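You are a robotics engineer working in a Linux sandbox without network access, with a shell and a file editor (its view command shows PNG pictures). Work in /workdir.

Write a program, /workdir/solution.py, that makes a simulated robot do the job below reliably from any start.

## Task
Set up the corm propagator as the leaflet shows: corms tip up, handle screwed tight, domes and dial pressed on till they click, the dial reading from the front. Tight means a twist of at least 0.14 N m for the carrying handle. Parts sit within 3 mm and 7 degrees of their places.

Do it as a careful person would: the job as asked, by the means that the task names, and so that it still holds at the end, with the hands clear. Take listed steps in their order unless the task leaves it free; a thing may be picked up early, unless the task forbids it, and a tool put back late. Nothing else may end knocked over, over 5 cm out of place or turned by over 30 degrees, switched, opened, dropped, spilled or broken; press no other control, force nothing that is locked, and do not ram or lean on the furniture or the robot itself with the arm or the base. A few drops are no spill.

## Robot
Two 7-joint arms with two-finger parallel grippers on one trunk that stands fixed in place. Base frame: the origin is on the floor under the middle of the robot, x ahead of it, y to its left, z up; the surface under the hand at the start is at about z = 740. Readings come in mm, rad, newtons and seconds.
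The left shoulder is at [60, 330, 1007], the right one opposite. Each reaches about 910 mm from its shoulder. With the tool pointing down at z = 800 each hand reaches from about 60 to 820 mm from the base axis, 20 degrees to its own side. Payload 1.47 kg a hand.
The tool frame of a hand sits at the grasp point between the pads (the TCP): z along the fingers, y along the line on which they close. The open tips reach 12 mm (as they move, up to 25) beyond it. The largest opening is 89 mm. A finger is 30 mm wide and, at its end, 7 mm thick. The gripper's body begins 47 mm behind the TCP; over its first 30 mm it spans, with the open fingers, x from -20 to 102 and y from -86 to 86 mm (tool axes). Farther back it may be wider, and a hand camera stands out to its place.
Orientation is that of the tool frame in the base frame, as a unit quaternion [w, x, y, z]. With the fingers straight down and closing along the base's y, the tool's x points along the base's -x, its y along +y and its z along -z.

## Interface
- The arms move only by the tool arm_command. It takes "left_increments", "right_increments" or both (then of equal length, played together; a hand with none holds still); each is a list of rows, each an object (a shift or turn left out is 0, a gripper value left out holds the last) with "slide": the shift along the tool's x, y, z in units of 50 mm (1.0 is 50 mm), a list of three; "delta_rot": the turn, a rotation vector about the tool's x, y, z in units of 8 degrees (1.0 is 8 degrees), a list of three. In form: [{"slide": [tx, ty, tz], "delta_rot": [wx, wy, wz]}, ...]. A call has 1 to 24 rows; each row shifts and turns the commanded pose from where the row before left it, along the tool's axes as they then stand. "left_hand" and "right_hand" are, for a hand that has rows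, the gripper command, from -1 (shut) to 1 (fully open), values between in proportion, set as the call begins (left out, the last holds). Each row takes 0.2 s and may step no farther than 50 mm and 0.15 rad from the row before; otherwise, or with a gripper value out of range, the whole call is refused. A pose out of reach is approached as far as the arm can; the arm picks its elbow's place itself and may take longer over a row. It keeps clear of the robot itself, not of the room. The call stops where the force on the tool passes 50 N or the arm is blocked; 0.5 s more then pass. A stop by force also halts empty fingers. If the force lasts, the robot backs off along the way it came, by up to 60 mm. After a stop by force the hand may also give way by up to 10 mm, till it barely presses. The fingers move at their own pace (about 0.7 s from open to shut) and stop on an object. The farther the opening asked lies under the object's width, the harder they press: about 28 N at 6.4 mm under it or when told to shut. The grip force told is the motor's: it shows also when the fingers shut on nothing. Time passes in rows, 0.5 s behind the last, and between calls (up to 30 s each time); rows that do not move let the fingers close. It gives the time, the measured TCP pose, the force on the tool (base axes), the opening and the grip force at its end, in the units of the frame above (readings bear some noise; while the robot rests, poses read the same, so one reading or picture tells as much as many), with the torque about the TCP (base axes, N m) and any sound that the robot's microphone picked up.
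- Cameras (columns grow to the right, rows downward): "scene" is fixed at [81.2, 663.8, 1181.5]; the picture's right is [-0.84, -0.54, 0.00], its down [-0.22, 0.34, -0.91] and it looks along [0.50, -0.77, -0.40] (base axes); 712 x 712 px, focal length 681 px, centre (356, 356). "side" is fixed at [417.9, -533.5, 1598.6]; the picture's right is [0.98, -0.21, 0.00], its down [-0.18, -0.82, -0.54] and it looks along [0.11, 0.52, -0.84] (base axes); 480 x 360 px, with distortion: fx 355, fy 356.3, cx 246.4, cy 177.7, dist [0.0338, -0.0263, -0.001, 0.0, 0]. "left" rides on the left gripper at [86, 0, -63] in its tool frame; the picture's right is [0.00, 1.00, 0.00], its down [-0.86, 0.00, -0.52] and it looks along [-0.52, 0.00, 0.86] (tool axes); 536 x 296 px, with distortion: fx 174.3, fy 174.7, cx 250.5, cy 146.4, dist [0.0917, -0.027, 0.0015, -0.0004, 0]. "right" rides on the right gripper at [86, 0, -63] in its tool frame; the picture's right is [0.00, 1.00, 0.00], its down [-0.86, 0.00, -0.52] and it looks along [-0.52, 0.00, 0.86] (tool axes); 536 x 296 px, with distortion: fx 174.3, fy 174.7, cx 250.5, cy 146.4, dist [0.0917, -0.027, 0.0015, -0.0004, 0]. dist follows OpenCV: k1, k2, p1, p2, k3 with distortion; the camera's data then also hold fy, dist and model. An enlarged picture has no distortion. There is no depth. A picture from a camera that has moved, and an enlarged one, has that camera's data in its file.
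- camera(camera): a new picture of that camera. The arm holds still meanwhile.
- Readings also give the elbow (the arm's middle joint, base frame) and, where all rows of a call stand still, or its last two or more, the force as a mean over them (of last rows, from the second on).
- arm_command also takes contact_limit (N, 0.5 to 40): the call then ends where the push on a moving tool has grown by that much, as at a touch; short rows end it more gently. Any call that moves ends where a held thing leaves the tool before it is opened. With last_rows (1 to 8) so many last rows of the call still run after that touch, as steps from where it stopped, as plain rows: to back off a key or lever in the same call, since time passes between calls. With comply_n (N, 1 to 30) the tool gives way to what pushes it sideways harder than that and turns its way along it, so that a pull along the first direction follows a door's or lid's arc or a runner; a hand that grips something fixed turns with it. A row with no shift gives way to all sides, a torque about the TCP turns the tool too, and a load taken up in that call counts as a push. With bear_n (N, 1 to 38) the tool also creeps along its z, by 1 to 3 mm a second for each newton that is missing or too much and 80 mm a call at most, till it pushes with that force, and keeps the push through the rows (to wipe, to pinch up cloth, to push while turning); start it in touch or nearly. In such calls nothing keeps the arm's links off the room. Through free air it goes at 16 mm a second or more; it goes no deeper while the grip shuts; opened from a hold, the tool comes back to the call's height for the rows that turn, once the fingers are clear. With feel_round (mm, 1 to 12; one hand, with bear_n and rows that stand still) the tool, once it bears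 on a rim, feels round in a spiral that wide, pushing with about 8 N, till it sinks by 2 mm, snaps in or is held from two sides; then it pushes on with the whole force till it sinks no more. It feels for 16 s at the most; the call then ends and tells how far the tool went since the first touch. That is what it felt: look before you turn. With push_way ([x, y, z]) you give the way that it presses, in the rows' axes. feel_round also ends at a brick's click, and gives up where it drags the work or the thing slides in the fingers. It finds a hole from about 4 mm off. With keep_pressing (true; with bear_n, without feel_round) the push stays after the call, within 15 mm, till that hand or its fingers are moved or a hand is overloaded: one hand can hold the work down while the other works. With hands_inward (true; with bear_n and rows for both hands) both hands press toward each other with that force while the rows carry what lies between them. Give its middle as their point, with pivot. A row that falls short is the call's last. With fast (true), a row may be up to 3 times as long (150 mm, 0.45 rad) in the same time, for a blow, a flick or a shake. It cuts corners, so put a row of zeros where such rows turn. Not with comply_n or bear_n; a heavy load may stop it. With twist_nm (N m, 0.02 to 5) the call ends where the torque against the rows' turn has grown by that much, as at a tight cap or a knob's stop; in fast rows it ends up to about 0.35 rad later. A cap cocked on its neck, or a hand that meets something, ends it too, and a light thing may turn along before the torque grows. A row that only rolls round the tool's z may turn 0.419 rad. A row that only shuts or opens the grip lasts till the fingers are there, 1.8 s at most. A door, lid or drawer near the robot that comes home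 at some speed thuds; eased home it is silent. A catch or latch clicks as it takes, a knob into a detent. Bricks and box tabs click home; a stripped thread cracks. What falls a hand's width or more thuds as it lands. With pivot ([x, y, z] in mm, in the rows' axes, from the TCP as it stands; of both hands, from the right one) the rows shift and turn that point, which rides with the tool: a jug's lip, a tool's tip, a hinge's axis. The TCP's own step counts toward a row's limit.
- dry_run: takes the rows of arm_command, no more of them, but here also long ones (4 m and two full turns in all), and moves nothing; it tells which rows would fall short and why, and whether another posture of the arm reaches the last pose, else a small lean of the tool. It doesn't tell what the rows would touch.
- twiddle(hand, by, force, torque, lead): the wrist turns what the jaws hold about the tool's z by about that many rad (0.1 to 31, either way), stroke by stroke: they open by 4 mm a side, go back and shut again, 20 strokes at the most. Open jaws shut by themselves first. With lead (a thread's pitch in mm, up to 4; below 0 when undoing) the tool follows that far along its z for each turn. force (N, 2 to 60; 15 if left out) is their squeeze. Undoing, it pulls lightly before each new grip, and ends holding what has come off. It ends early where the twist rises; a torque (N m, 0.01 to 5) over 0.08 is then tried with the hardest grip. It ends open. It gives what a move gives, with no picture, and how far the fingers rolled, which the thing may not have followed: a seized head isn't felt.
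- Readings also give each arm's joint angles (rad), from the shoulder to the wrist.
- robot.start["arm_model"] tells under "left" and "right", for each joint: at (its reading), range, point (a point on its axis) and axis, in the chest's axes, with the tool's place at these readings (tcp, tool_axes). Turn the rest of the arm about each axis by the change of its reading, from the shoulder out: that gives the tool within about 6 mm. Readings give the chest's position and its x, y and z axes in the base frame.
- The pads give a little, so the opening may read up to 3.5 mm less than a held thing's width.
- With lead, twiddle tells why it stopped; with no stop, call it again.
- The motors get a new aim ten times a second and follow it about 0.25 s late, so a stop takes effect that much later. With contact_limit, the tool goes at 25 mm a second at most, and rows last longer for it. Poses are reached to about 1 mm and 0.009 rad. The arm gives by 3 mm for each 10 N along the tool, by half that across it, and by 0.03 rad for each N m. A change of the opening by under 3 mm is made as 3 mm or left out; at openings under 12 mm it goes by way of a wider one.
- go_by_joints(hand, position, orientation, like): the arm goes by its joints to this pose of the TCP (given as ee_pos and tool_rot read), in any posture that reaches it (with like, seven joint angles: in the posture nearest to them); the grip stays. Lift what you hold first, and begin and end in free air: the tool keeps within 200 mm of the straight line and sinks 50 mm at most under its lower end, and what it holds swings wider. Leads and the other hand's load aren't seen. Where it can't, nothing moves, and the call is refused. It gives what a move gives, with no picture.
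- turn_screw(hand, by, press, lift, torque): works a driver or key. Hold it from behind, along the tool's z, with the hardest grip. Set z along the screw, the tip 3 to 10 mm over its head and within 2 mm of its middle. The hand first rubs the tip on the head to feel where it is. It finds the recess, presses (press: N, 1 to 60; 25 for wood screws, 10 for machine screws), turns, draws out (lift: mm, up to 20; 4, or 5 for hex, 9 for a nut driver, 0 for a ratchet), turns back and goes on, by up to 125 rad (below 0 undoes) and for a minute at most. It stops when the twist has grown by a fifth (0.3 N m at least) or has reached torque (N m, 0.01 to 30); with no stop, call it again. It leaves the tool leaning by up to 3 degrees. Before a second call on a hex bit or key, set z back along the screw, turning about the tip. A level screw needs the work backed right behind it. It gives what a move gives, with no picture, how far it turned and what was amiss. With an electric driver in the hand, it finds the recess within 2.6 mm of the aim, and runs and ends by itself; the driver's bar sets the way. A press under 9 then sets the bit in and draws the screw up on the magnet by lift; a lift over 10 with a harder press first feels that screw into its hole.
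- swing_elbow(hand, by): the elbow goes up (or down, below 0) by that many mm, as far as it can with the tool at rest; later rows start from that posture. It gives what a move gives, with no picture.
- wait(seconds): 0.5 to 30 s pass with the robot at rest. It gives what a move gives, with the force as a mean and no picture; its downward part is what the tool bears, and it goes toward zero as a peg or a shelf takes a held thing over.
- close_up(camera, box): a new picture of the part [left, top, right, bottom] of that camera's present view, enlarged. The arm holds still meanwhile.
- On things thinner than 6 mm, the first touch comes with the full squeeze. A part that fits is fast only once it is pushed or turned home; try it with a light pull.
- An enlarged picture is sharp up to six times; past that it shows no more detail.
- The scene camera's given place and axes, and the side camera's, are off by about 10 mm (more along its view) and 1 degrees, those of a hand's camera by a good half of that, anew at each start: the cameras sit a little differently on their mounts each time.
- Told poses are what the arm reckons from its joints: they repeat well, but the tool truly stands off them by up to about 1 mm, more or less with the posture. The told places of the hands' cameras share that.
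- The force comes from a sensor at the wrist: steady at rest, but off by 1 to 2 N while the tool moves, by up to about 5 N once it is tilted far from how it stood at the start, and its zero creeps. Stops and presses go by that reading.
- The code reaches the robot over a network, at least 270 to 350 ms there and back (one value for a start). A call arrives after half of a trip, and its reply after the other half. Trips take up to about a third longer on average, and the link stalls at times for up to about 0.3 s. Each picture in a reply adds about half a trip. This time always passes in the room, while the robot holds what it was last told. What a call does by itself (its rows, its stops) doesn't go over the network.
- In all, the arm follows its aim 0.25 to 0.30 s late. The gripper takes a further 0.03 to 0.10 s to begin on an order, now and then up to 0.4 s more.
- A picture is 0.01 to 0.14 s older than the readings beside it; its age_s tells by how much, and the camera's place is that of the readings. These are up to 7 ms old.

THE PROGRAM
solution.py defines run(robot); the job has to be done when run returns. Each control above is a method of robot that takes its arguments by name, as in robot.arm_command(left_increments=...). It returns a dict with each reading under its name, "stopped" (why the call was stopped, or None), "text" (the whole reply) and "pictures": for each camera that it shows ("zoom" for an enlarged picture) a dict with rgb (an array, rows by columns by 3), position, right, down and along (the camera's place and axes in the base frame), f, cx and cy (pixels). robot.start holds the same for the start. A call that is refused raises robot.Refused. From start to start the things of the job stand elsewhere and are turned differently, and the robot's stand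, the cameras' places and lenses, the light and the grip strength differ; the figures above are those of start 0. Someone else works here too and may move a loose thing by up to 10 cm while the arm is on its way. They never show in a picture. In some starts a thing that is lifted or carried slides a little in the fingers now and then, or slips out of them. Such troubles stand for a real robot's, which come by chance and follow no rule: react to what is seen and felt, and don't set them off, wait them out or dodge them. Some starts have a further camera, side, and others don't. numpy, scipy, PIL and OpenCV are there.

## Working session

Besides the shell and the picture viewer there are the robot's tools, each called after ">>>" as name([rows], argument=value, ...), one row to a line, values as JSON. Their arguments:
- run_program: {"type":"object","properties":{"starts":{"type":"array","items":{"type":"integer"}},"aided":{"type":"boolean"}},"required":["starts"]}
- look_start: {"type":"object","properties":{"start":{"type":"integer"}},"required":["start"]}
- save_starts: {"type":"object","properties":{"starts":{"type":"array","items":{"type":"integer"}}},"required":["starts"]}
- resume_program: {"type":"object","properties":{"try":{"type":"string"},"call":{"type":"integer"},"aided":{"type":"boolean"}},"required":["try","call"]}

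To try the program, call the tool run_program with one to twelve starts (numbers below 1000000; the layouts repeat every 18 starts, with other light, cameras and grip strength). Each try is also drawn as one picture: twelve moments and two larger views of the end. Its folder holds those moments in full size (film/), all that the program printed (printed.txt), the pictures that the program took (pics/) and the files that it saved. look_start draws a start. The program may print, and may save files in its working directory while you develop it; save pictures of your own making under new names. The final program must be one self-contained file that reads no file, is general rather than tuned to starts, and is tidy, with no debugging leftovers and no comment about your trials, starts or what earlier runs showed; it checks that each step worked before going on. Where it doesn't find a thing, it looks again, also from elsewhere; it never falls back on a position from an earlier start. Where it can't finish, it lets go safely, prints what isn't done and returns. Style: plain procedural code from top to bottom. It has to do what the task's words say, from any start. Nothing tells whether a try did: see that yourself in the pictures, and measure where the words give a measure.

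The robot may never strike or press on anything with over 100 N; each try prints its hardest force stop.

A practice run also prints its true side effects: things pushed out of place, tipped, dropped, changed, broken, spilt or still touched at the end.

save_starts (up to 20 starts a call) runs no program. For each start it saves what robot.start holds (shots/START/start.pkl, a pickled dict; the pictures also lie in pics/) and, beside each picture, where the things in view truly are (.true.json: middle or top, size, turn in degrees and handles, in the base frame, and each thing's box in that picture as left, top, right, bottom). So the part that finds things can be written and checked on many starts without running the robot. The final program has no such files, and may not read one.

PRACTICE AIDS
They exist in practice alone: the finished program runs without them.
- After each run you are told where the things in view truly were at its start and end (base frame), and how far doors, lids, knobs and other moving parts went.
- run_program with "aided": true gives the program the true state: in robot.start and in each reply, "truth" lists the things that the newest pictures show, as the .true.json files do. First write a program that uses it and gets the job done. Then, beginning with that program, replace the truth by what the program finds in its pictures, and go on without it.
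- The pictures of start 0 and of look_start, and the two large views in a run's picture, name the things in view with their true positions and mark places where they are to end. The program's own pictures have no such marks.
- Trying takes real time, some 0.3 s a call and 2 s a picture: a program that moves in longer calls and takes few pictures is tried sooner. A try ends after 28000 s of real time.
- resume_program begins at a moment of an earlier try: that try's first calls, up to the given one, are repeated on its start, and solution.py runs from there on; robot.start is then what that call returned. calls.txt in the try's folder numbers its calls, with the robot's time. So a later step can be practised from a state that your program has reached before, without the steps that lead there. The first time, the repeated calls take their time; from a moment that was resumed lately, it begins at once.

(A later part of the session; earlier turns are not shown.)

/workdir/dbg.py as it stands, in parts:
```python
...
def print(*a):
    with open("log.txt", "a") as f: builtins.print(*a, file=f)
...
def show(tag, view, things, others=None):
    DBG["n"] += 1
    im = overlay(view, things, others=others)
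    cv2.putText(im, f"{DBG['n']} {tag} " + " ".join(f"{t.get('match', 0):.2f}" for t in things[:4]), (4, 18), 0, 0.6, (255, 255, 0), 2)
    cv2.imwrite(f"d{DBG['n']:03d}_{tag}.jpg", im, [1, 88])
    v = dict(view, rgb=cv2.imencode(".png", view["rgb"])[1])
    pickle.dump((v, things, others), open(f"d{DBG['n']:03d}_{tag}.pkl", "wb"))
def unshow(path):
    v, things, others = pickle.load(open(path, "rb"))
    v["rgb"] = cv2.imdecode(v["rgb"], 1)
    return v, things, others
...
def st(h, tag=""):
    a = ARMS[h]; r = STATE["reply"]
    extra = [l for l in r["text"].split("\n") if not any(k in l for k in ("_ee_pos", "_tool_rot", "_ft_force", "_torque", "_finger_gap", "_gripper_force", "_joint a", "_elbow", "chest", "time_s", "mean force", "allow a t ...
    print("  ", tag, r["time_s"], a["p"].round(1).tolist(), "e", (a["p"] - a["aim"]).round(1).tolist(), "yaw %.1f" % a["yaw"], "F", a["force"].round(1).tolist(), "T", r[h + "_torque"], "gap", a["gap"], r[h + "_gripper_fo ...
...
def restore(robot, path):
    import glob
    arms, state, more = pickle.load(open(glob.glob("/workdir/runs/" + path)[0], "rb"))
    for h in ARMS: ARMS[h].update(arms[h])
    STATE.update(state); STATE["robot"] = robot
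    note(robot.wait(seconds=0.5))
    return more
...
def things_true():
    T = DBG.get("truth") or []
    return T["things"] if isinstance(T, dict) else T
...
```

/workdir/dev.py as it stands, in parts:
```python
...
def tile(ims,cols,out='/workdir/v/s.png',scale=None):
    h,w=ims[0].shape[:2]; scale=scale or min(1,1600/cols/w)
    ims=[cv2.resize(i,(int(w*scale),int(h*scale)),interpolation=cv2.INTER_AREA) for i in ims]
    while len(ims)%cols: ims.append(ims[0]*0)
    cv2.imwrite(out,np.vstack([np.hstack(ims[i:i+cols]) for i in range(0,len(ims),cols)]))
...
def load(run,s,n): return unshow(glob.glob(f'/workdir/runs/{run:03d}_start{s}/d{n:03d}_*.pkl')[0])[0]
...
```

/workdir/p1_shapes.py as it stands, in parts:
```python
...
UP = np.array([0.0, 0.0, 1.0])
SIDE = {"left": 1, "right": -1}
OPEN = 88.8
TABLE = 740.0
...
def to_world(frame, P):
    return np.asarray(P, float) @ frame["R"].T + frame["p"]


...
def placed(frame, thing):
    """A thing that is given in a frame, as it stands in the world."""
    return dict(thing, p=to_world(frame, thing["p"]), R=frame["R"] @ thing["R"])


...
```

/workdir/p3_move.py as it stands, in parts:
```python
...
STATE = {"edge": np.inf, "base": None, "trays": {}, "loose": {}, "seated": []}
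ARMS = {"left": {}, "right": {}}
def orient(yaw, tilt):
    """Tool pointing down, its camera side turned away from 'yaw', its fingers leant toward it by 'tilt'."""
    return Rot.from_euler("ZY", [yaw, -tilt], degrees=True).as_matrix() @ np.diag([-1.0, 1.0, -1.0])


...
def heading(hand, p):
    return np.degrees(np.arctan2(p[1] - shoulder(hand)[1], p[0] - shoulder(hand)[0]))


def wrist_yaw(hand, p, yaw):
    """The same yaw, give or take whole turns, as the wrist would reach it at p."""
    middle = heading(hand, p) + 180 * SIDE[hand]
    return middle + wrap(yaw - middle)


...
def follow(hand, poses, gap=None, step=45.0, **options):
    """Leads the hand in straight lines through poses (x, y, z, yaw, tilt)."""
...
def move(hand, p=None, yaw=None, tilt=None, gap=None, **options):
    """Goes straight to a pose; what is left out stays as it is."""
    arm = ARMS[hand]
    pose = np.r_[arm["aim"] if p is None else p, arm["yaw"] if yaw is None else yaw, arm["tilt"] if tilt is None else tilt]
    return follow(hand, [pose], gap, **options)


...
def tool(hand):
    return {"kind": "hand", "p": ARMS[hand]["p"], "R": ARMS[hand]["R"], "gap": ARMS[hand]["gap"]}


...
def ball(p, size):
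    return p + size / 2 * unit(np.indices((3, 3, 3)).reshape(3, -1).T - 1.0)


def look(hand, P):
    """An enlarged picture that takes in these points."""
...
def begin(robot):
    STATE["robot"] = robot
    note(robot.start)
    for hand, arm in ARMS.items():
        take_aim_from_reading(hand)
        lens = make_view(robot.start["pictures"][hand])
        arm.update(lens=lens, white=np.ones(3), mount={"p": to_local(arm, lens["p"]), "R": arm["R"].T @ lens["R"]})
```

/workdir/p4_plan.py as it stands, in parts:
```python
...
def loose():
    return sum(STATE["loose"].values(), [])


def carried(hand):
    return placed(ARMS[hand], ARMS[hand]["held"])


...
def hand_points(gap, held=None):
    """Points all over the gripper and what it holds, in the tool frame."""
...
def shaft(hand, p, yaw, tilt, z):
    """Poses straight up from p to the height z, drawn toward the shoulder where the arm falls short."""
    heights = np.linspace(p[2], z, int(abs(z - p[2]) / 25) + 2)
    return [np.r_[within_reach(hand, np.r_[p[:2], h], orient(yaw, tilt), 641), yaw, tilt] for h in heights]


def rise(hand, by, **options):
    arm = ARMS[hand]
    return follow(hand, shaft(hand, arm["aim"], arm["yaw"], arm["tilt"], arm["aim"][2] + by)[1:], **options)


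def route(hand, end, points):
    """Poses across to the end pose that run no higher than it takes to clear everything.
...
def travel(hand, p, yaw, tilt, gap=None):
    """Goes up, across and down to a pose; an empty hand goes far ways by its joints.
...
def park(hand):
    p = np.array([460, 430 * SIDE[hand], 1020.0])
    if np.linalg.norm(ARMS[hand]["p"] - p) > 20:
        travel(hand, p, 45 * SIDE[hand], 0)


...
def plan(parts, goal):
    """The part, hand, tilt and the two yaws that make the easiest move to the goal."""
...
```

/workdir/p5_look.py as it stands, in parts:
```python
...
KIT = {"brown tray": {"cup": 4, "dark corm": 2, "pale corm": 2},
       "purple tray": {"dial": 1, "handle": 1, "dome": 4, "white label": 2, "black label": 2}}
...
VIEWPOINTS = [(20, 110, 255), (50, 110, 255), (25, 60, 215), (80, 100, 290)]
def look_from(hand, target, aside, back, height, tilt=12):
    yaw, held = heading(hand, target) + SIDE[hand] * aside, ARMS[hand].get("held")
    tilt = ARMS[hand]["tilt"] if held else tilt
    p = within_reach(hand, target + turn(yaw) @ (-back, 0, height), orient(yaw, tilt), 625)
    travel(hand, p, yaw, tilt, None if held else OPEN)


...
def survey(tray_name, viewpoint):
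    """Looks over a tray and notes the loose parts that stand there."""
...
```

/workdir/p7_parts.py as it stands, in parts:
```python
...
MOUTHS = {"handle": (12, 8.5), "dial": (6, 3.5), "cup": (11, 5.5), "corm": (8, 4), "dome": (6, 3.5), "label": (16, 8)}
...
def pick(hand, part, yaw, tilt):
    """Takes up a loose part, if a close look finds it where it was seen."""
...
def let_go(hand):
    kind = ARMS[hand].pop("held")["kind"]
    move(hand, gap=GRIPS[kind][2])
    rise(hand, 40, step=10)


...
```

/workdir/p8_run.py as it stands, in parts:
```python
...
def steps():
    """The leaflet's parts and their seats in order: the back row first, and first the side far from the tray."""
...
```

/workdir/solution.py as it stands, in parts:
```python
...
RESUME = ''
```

View /workdir/v/s.png

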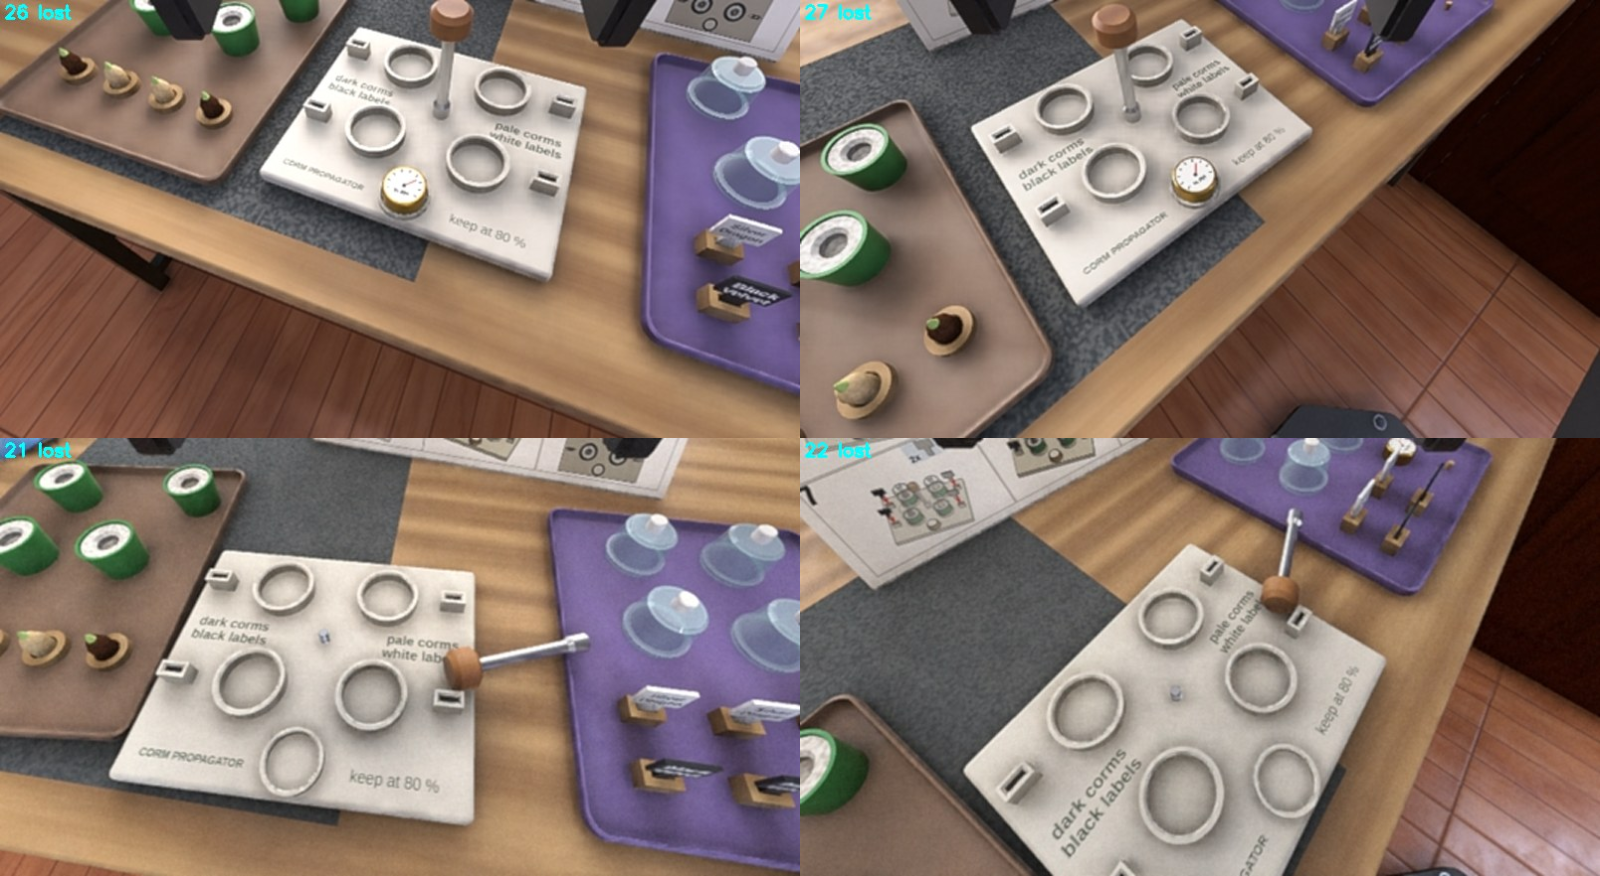

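```bash
cd /workdir && python3 - <<'E'
from dev import *
s=pickle.load(open('shots/0/start.pkl','rb'))
m=s['arm_model']
for h in ('left','right'):
    print(h)
    for k,v in m[h].items():
        if isinstance(v,list) and isinstance(v[0],dict):
            for j in v: print('  ',j)
        else: print('  ',k,v)
ims=[]
for f in sorted(glob.glob('runs/029_start26/d*_hover.pkl'))[1:2]+sorted(glob.glob('runs/029_start38/d*_hover.pkl'))[1:2]+sorted(glob.glob('runs/029_start38/d*_survey.pkl'))[3:4]+sorted(glob.glob('runs/029_start38/d*_survey.pkl'))[-1:]:
    v=unshow(f)[0]; ims.append(cv2.resize(v['rgb'][::-1,::-1,::-1],None,fx=1.5,fy=1.5,interpolation=cv2.INTER_CUBIC))
tile(ims,2)
E
```

```text
left
   at [0.69412, -0.24382, -0.23841, 2.00678, -0.05812, 1.372, -2.66634]
   range [[-3.05433, 3.05433], [-2.02458, 2.05949], [-3.05433, 3.05433], [-0.05236, 3.15905], [-3.05433, 3.05433], [-1.65806, 3.10669], [-3.05433, 3.05433]]
   point [[60.0, 330.0, 0.0], [60.0, 330.0, 0.0], [5.6, 375.2, 284.3], [51.6, 353.1, 296.7], [366.0, 196.9, 305.0], [366.0, 196.9, 305.0], [433.7, 162.1, 208.0]]
   axis [[0.0, 0.0, -1.0], [0.6397, 0.7686, 0.0], [0.1855, -0.1544, -0.9704], [0.4455, 0.8935, -0.057], [-0.8723, 0.4475, 0.1972], [0.4565, 0.8897, 0.0], [-0.0003, 0.0002, 1.0]]
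   slides [False, False, False, False, False, False, False]
   tcp [433.7, 162.1, 58.2]
   tool_axes [[-1.0, -0.0012, -0.0003], [-0.0012, 1.0, -0.0002], [0.0003, -0.0002, -1.0]]
right
   at [1.02154, -0.47508, -0.37053, 2.11045, -0.16546, 1.47568, -2.43822]
   range [[-3.05433, 3.05433], [-2.02458, 2.05949], [-3.05433, 3.05433], [-0.05236, 3.15905], [-3.05433, 3.05433], [-1.65806, 3.10669], [-3.05433, 3.05433]]
   point [[60.0, -330.0, 0.0], [60.0, -330.0, 0.0], [-10.0, -444.3, 260.6], [29.0, -417.1, 282.9], [302.6, -201.6, 327.8], [302.6, -201.6, 327.8], [360.7, -152.1, 231.1]]
   axis [[0.0, 0.0, 1.0], [-0.8529, 0.5221, 0.0], [-0.2388, -0.3901, 0.8893], [-0.6268, 0.7613, 0.1657], [0.759, 0.6447, -0.0912], [-0.6473, 0.7622, 0.0016], [0.0019, 0.0037, -1.0]]
   slides [False, False, False, False, False, False, False]
   tcp [361.0, -151.5, 81.3]
   tool_axes [[-1.0, -0.0007, -0.0019], [-0.0007, 1.0, 0.0037], [0.0019, 0.0037, -1.0]]
```

View /workdir/v/s.png

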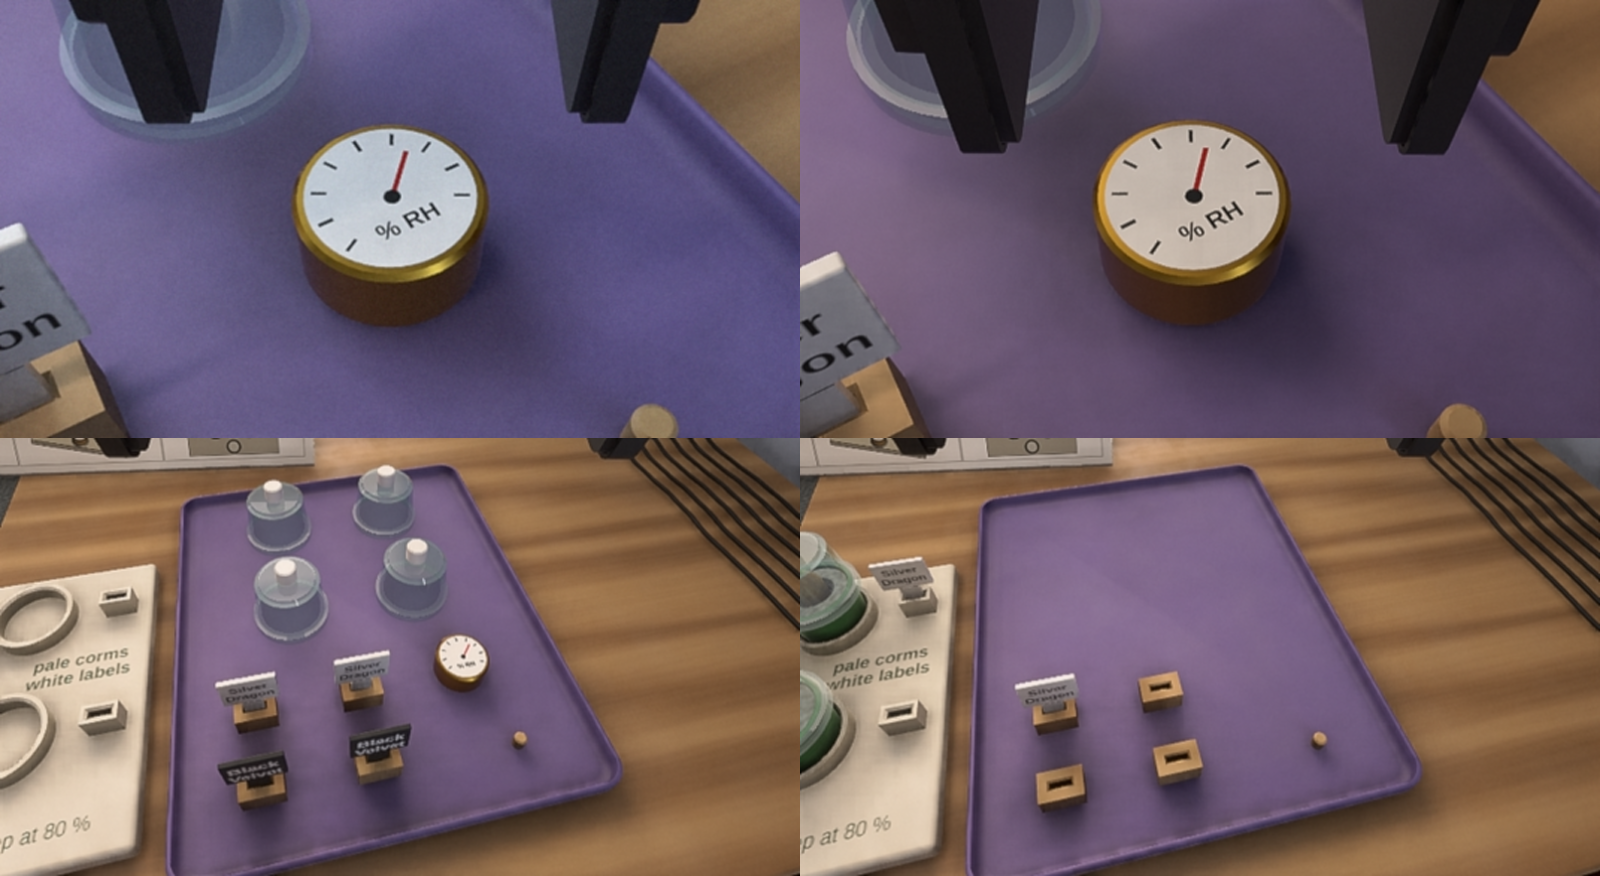

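```bash
cd /workdir && cat > x20.py <<'E'

def run(robot):
    begin(robot)
    for hand in ARMS: park(hand)
    for A, B, tilt in (("left", "right", 90), ("right", "left", -90)):
        s = SIDE[A]; spot = np.array([560, 0, 930.0])
        yaw = -90 * s if tilt > 0 else 90 * s
        travel(A, spot + (0, 24 * s, 20), yaw, 0, 16)
        st(A, "A there"); print(ARMS[A]["joints"])
        r = move(A, spot + (0, 24 * s, 0), tilt=tilt); st(A, "A tilted"); print(ARMS[A]["joints"], r[A + "_elbow"], r["text"][-300:])
        for byaw in (heading(B, spot) + 40 * SIDE[B], heading(B, spot) + 130 * SIDE[B]):
            travel(B, spot + (0, 0, 15 + 24 + 60), byaw, 0, 28); st(B, "B hover")
            r = move(B, spot + (0, 0, 15 + 24 + 3), step=4, contact_limit=4); st(B, "B down"); print(r["text"][-400:])
            show("h", look(B, ball(spot, 150)), [tool(A)])
            robot.camera(camera="scene")
            rise(B, 60)
        park(B)
        move(A, spot + (0, 24 * s, 20), tilt=0); st(A, "A back"); print(ARMS[A]["joints"])
        park(A)
E
cat p1_shapes.py p2_fit.py p2b_find.py dbg.py p3_move.py p4_plan.py x20.py > solution.py
```

```text
(no output)
```

>>> run_program(starts=[0])

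```text
start 0: the program ran to its end; ended at 112 s after 48 calls; force stops 0; side effects: none; picture: runs/030_start0/film.png
truly, at the start (base frame, mm): propagator base middle [578.0, -25.0, 756.0], turned 28.0 degrees; green cup middle [578.0, 317.0, 762.0], turned -90.0 degrees; dark corm middle [487.0, 350.0, 761.0], turned -90.0 degrees; black corm label middle [460.0, -235.0, 769.0], turned -90.0 degrees; green cup middle [578.0, 227.0, 762.0], turned -90.0 degrees; pale corm middle [486.0, 298.0, 761.0], turned -90.0 degrees; white corm label middle [503.0, -235.0, 769.0], turned -90.0 degrees; green cup middle [661.0, 316.0, 762.0], turned -90.0 degrees; dark corm middle [486.0, 194.0, 761.0], turned -90.0 degrees; black corm label middle [460.0, -300.0, 769.0], turned -90.0 degrees; green cup middle [684.0, 238.0, 762.0], turned -108.0 degrees; pale corm middle [486.0, 246.0, 761.0], turned -90.0 degrees; white corm label middle [503.0, -300.0, 769.0], turned -90.0 degrees; clear dome middle [577.0, -265.0, 770.0], turned -90.0 degrees; clear dome middle [577.0, -355.0, 770.0], turned -90.0 degrees; clear dome middle [675.0, -248.0, 770.0], turned -169.0 degrees
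truly, at the end (base frame, mm): propagator base middle [578.0, -25.0, 756.0], turned 28.0 degrees; green cup middle [578.0, 317.0, 762.0], turned -90.0 degrees; dark corm middle [487.0, 350.0, 761.0], turned -90.0 degrees; black corm label middle [460.0, -235.0, 769.0], turned -90.0 degrees; green cup middle [578.0, 227.0, 762.0], turned -90.0 degrees; pale corm middle [486.0, 298.0, 761.0], turned -90.0 degrees; white corm label middle [503.0, -235.0, 769.0], turned -90.0 degrees; green cup middle [661.0, 316.0, 762.0], turned -90.0 degrees; dark corm middle [486.0, 194.0, 761.0], turned -90.0 degrees; black corm label middle [460.0, -300.0, 769.0], turned -90.0 degrees; green cup middle [684.0, 238.0, 762.0], turned -108.0 degrees; pale corm middle [486.0, 246.0, 761.0], turned -90.0 degrees; white corm label middle [503.0, -300.0, 769.0], turned -90.0 degrees; clear dome middle [577.0, -265.0, 770.0], turned -90.0 degrees; clear dome middle [577.0, -355.0, 770.0], turned -90.0 degrees; clear dome middle [675.0, -248.0, 770.0], turned -169.0 degrees
```

```bash
cd /workdir && grep -v "   travel\|   swing" runs/030_start0/log.txt | grep -v "^chest\|allow a turn\|_elbow\|_joint\|_gripper\|_finger\|_torque\|_ft_f\|_tool_rot" | cut -c1-250; ls runs/030_start0/pics | head -30; python3 - <<'E'
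from dev import *
ims=[cv2.imread(f)[60:460,0:712] for f in sorted(glob.glob('runs/030_start0/pics/*scene.png'))[-4:]]
ims=[cv2.resize(i,(804,444)) for i in ims[::2]]+[cv2.imread(f) for f in sorted(glob.glob('runs/030_start0/d*_h.jpg'))]
tile(ims,2)
E
```

```text
   A there 16.9 [560.0, 24.3, 949.6] e [0.0, 0.3, -0.4] yaw 270.0 F [0.1, -0.1, 0.3] T [0.02, 0.02, 0.0] gap 15.7 0.0 j3,7 -0.033 2.112  []
[0.578, 0.405, -0.033, 1.557, 0.007, 1.178, 2.112]
   A tilted 20.6 [560.8, 24.0, 930.0] e [0.8, 0.0, 0.0] yaw 270.0 F [0.1, -1.0, 2.8] T [0.42, 0.0, -0.02] gap 15.7 0.1 j3,7 0.241 0.602  []
[-0.079, 0.572, 0.241, 1.965, 1.595, 1.391, 0.602] [261.9, 332.9, 1226.0] 
   B hover 25.9 [559.1, 1.5, 1029.3] e [-0.9, 1.5, 0.2] yaw -6.6 F [0.0, 0.2, 0.3] T [-0.04, -0.01, 0.0] gap 27.5 0.1 j3,7 0.248 -2.381  []
   B down 30.2 [559.0, 1.5, 971.8] e [-1.0, 1.5, -0.2] yaw -6.6 F [0.0, 0.0, 0.1] T [0.01, -0.01, 0.0] gap 27.5 0.0 j3,7 0.25 -2.375  []
.0, 0.1]
right_mean force: [-0.04, 0.12, -0.01]
   B hover 37.6 [559.9, -0.5, 1028.7] e [-0.1, -0.5, -0.3] yaw -96.6 F [-0.2, -0.1, 0.1] T [0.02, -0.04, 0.0] gap 27.5 0.1 j3,7 0.056 -0.86  []
   B down 41.9 [560.2, 0.4, 971.5] e [0.2, 0.4, -0.5] yaw -96.6 F [0.0, 0.0, -0.2] T [0.0, 0.0, 0.0] gap 27.5 0.2 j3,7 0.061 -0.857  []
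0, -0.2]
right_mean force: [-0.03, 0.15, -0.07]
   A back 53.4 [560.0, 24.3, 949.5] e [0.0, 0.3, -0.5] yaw 270.0 F [-0.5, -0.1, 0.4] T [0.01, -0.06, 0.0] gap 15.7 0.0 j3,7 -0.012 2.117  []
[0.56, 0.403, -0.012, 1.562, 0.0, 1.173, 2.117]
   A there 69.3 [560.1, -23.9, 949.6] e [0.1, 0.1, -0.4] yaw -90.0 F [0.0, 0.1, 0.1] T [-0.02, 0.0, 0.0] gap 15.7 0.1 j3,7 0.052 -1.002  []
[0.508, 0.408, 0.052, 1.555, -0.024, 1.182, -1.002]
   A tilted 73.1 [560.2, -24.7, 930.1] e [0.2, -0.7, 0.1] yaw -90.0 F [0.8, -0.7, -4.3] T [0.65, -0.05, 0.15] gap 15.7 0.0 j3,7 0.321 -2.545  []
[-0.15, 0.579, 0.321, 1.976, 1.581, 1.356, -2.545] [263.1, -344.1, 1225.1] 7
   B hover 78.3 [560.8, 0.9, 1030.2] e [0.8, 0.9, 1.2] yaw 6.6 F [-0.2, -0.3, 0.1] T [0.03, -0.02, -0.01] gap 27.5 0.1 j3,7 0.248 -2.386  []
   B down 82.6 [560.7, 0.5, 972.6] e [0.7, 0.5, 0.6] yaw 6.6 F [-0.2, -0.3, 0.5] T [0.04, -0.02, 0.01] gap 27.5 0.0 j3,7 0.251 -2.379  []
 -4.7]
right_mean force: [1.03, -1.07, -4.44]
   B hover 90.1 [559.5, 0.0, 1029.4] e [-0.5, 0.0, 0.0] yaw 96.6 F [0.1, -0.3, 0.1] T [0.05, 0.01, -0.01] gap 27.5 0.1 j3,7 0.059 -0.857  []
   B down 94.4 [559.4, 0.8, 971.8] e [-0.6, 0.8, -0.2] yaw 96.6 F [0.2, -0.1, 0.5] T [0.03, 0.04, 0.01] gap 27.5 0.2 j3,7 0.063 -0.855  []
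 -4.4]
right_mean force: [1.04, -1.0, -4.46]
   A back 105.7 [559.9, -24.1, 949.9] e [-0.1, -0.1, -0.1] yaw -90.0 F [-0.1, 0.0, 0.2] T [-0.01, -0.03, 0.0] gap 15.7 0.0 j3,7 0.07 -0.997  []
[0.492, 0.407, 0.07, 1.557, -0.028, 1.18, -0.997]
000_left.json
000_left.png
000_right.json
000_right.png
000_scene.json
000_scene.png
000_side.json
000_side.png
015_zoom.json
015_zoom.png
016_scene.json
016_scene.png
022_zoom.json
022_zoom.png
023_scene.json
023_scene.png
045_zoom.json
045_zoom.png
046_scene.json
046_scene.png
053_zoom.json
053_zoom.png
054_scene.json
054_scene.png
```

View /workdir/v/s.png

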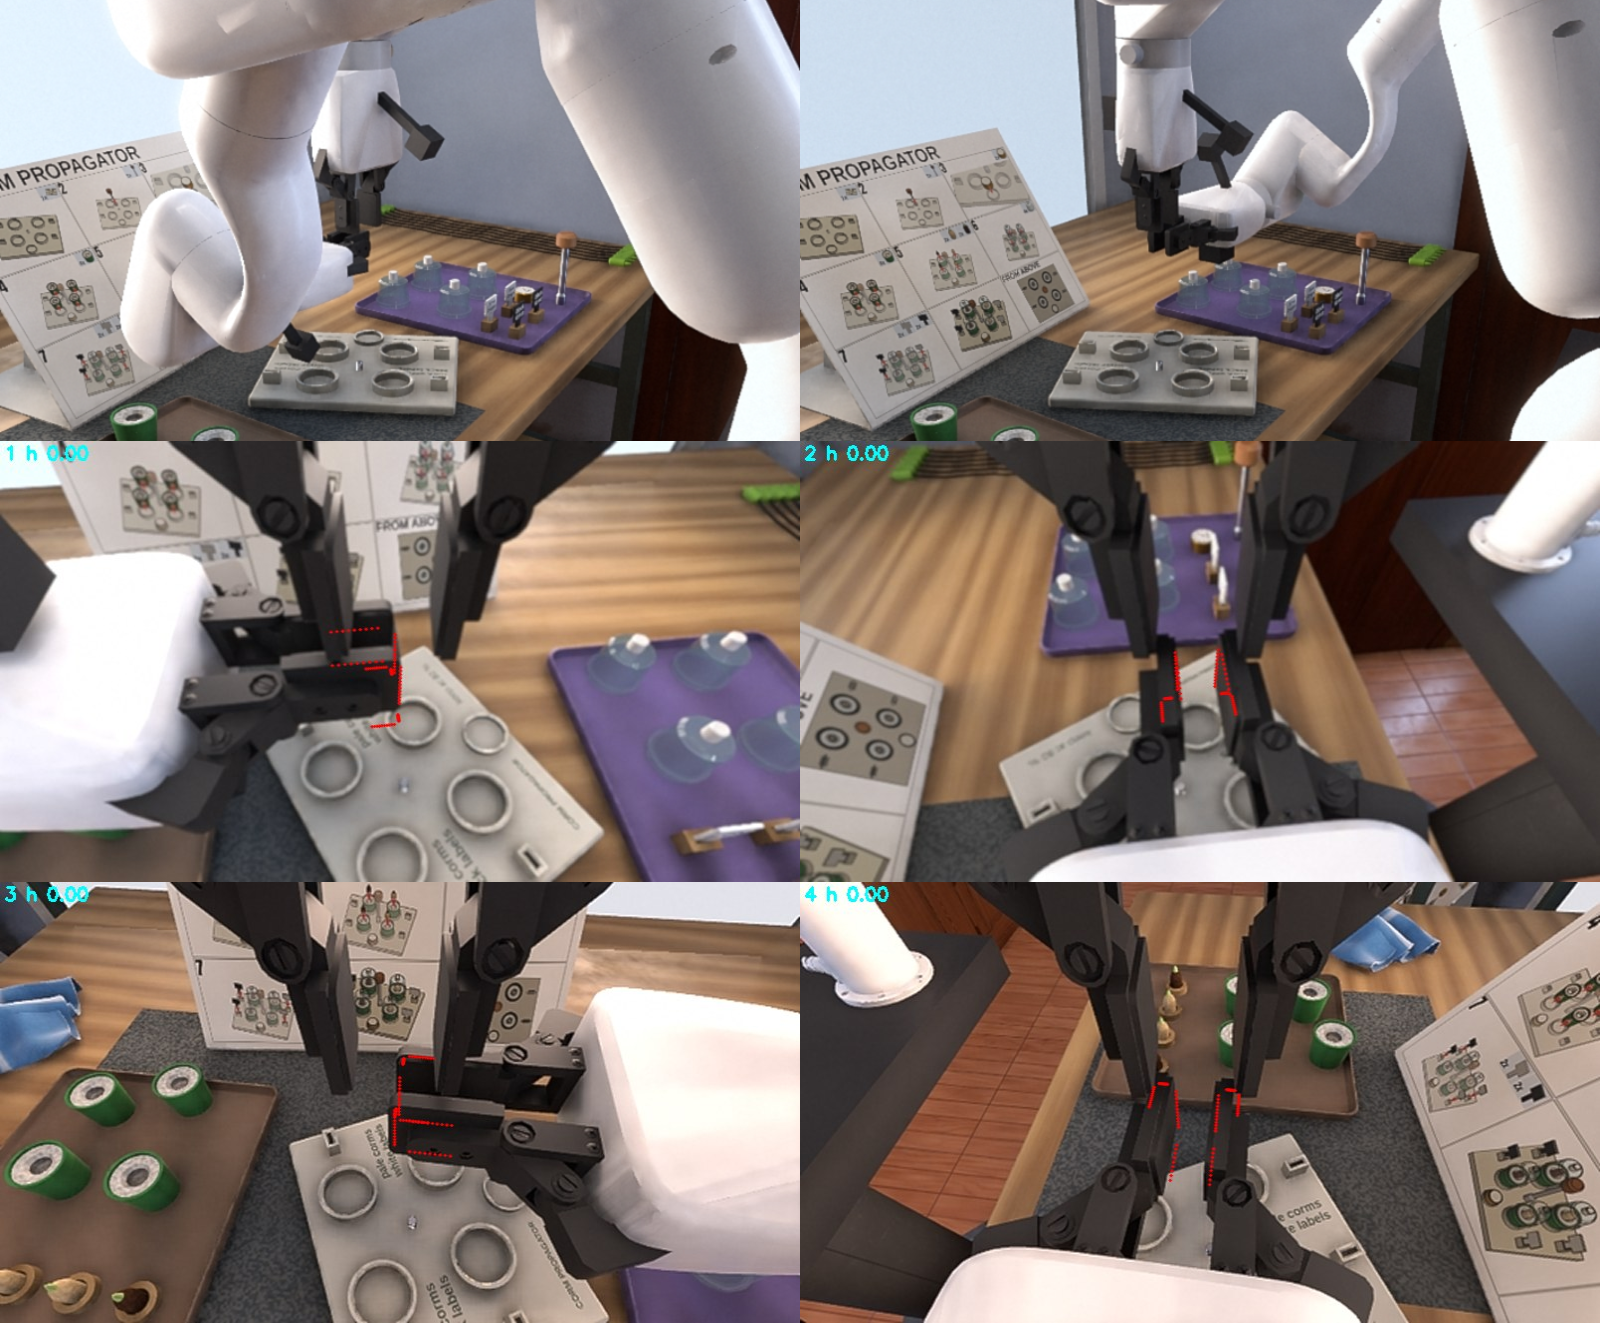

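```bash
cd /workdir && cat > x21.py <<'E'

def dev_drop(hand, seat, yaw, rng):
    arm, kind = ARMS[hand], seat["kind"]
    hover = (45 if kind == "dome" else MOUTHS[kind][0] + 15) * UP
    held = arm["held"]; tilt = arm["tilt"]
    p = to_world(STATE["base"], seat["p"]) + hover - orient(yaw, tilt) @ held["p"]
    yaw = wrist_yaw(hand, p, yaw)
    across = route(hand, np.r_[p, yaw, tilt], hand_points(arm["gap"], held))
    follow(hand, shaft(hand, arm["aim"], arm["yaw"], arm["tilt"], across[0, 2])[1:], step=25)
    k = len(across) - (rng.integers(3, 6) if rng.random() < 0.6 else rng.integers(3, len(across) - 2))
    follow(hand, across[1:k], step=25)
    follow(hand, across[k:k + 3], gap=min(OPEN, arm["gap"] + 30), step=25)
    move(hand, gap=0)

def run(robot):
    restore(robot, RESUME)
    rng = np.random.default_rng(SEED)
    S = steps()
    for i in DROPS:
        name, spot = S[i]
        seat = {"name": name, "kind": name.split()[-1], "p": np.array(spot, float), "R": np.eye(3)}
        tray = next(tray for tray in KIT if name in KIT[tray])
        survey(tray, VIEWPOINTS[0])
        choice = plan([part for part in loose() if part["name"] == name and not part.get("unseen")], placed(STATE["base"], seat))
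        if not choice: continue
        part, hand, tilt, yaw, goal_yaw = choice
        if not pick(hand, part, yaw, tilt): continue
        dev_drop(hand, seat, goal_yaw, rng)
        where = carried(hand)["p"]; let_go(hand)
        t = np.r_[where[:2], TABLE + 20]
        for aside, back, height, tl in ((20, 0, 220, -20), (20, 90, 200, 5), (110, 90, 200, 5)):
            look_from(hand, t, aside, back, height, tl)
            v = look(hand, ball(t, 270)); v["truth"] = things_true(); v["world"] = {k: STATE[k] for k in ("base", "trays", "loose", "seated", "edge")}; v["where"] = where; v["name"] = name
            show("lost", v, [])
        print("DROPPED", name, where.round(), [(t["centre"], t.get("yaw"), t.get("tilt")) for t in things_true() if t["name"].split()[-1] == part["kind"]])
E
cat > mkx.sh <<'E'
cat p1_shapes.py p2_fit.py p2b_find.py dbg.py p3_move.py p4_plan.py p5_look.py p6_base.py p7_parts.py p8_run.py $1 > solution.py; echo "RESUME = '$2'" >> solution.py; echo "$3" >> solution.py; python3 -m py_compile solution.py
E
sh mkx.sh x21.py 029_start26/cp_6.pkl "SEED=1; DROPS=[6,7,8,9,10,11,12,13,14,15,16,17]"; for t in 0 2 6 14; do for s in 26 27 37 38; do echo $s $t $(python3 cp.py 029_start$s $t); done; done
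```

```text
26 0 64
27 0 55
37 0 55
38 0 54
26 2 127
27 2 132
37 2 117
38 2 119
26 6 240
27 6 256
37 6 230
38 6 236
26 14 468
27 14 494
37 14 452
38 14 458
```

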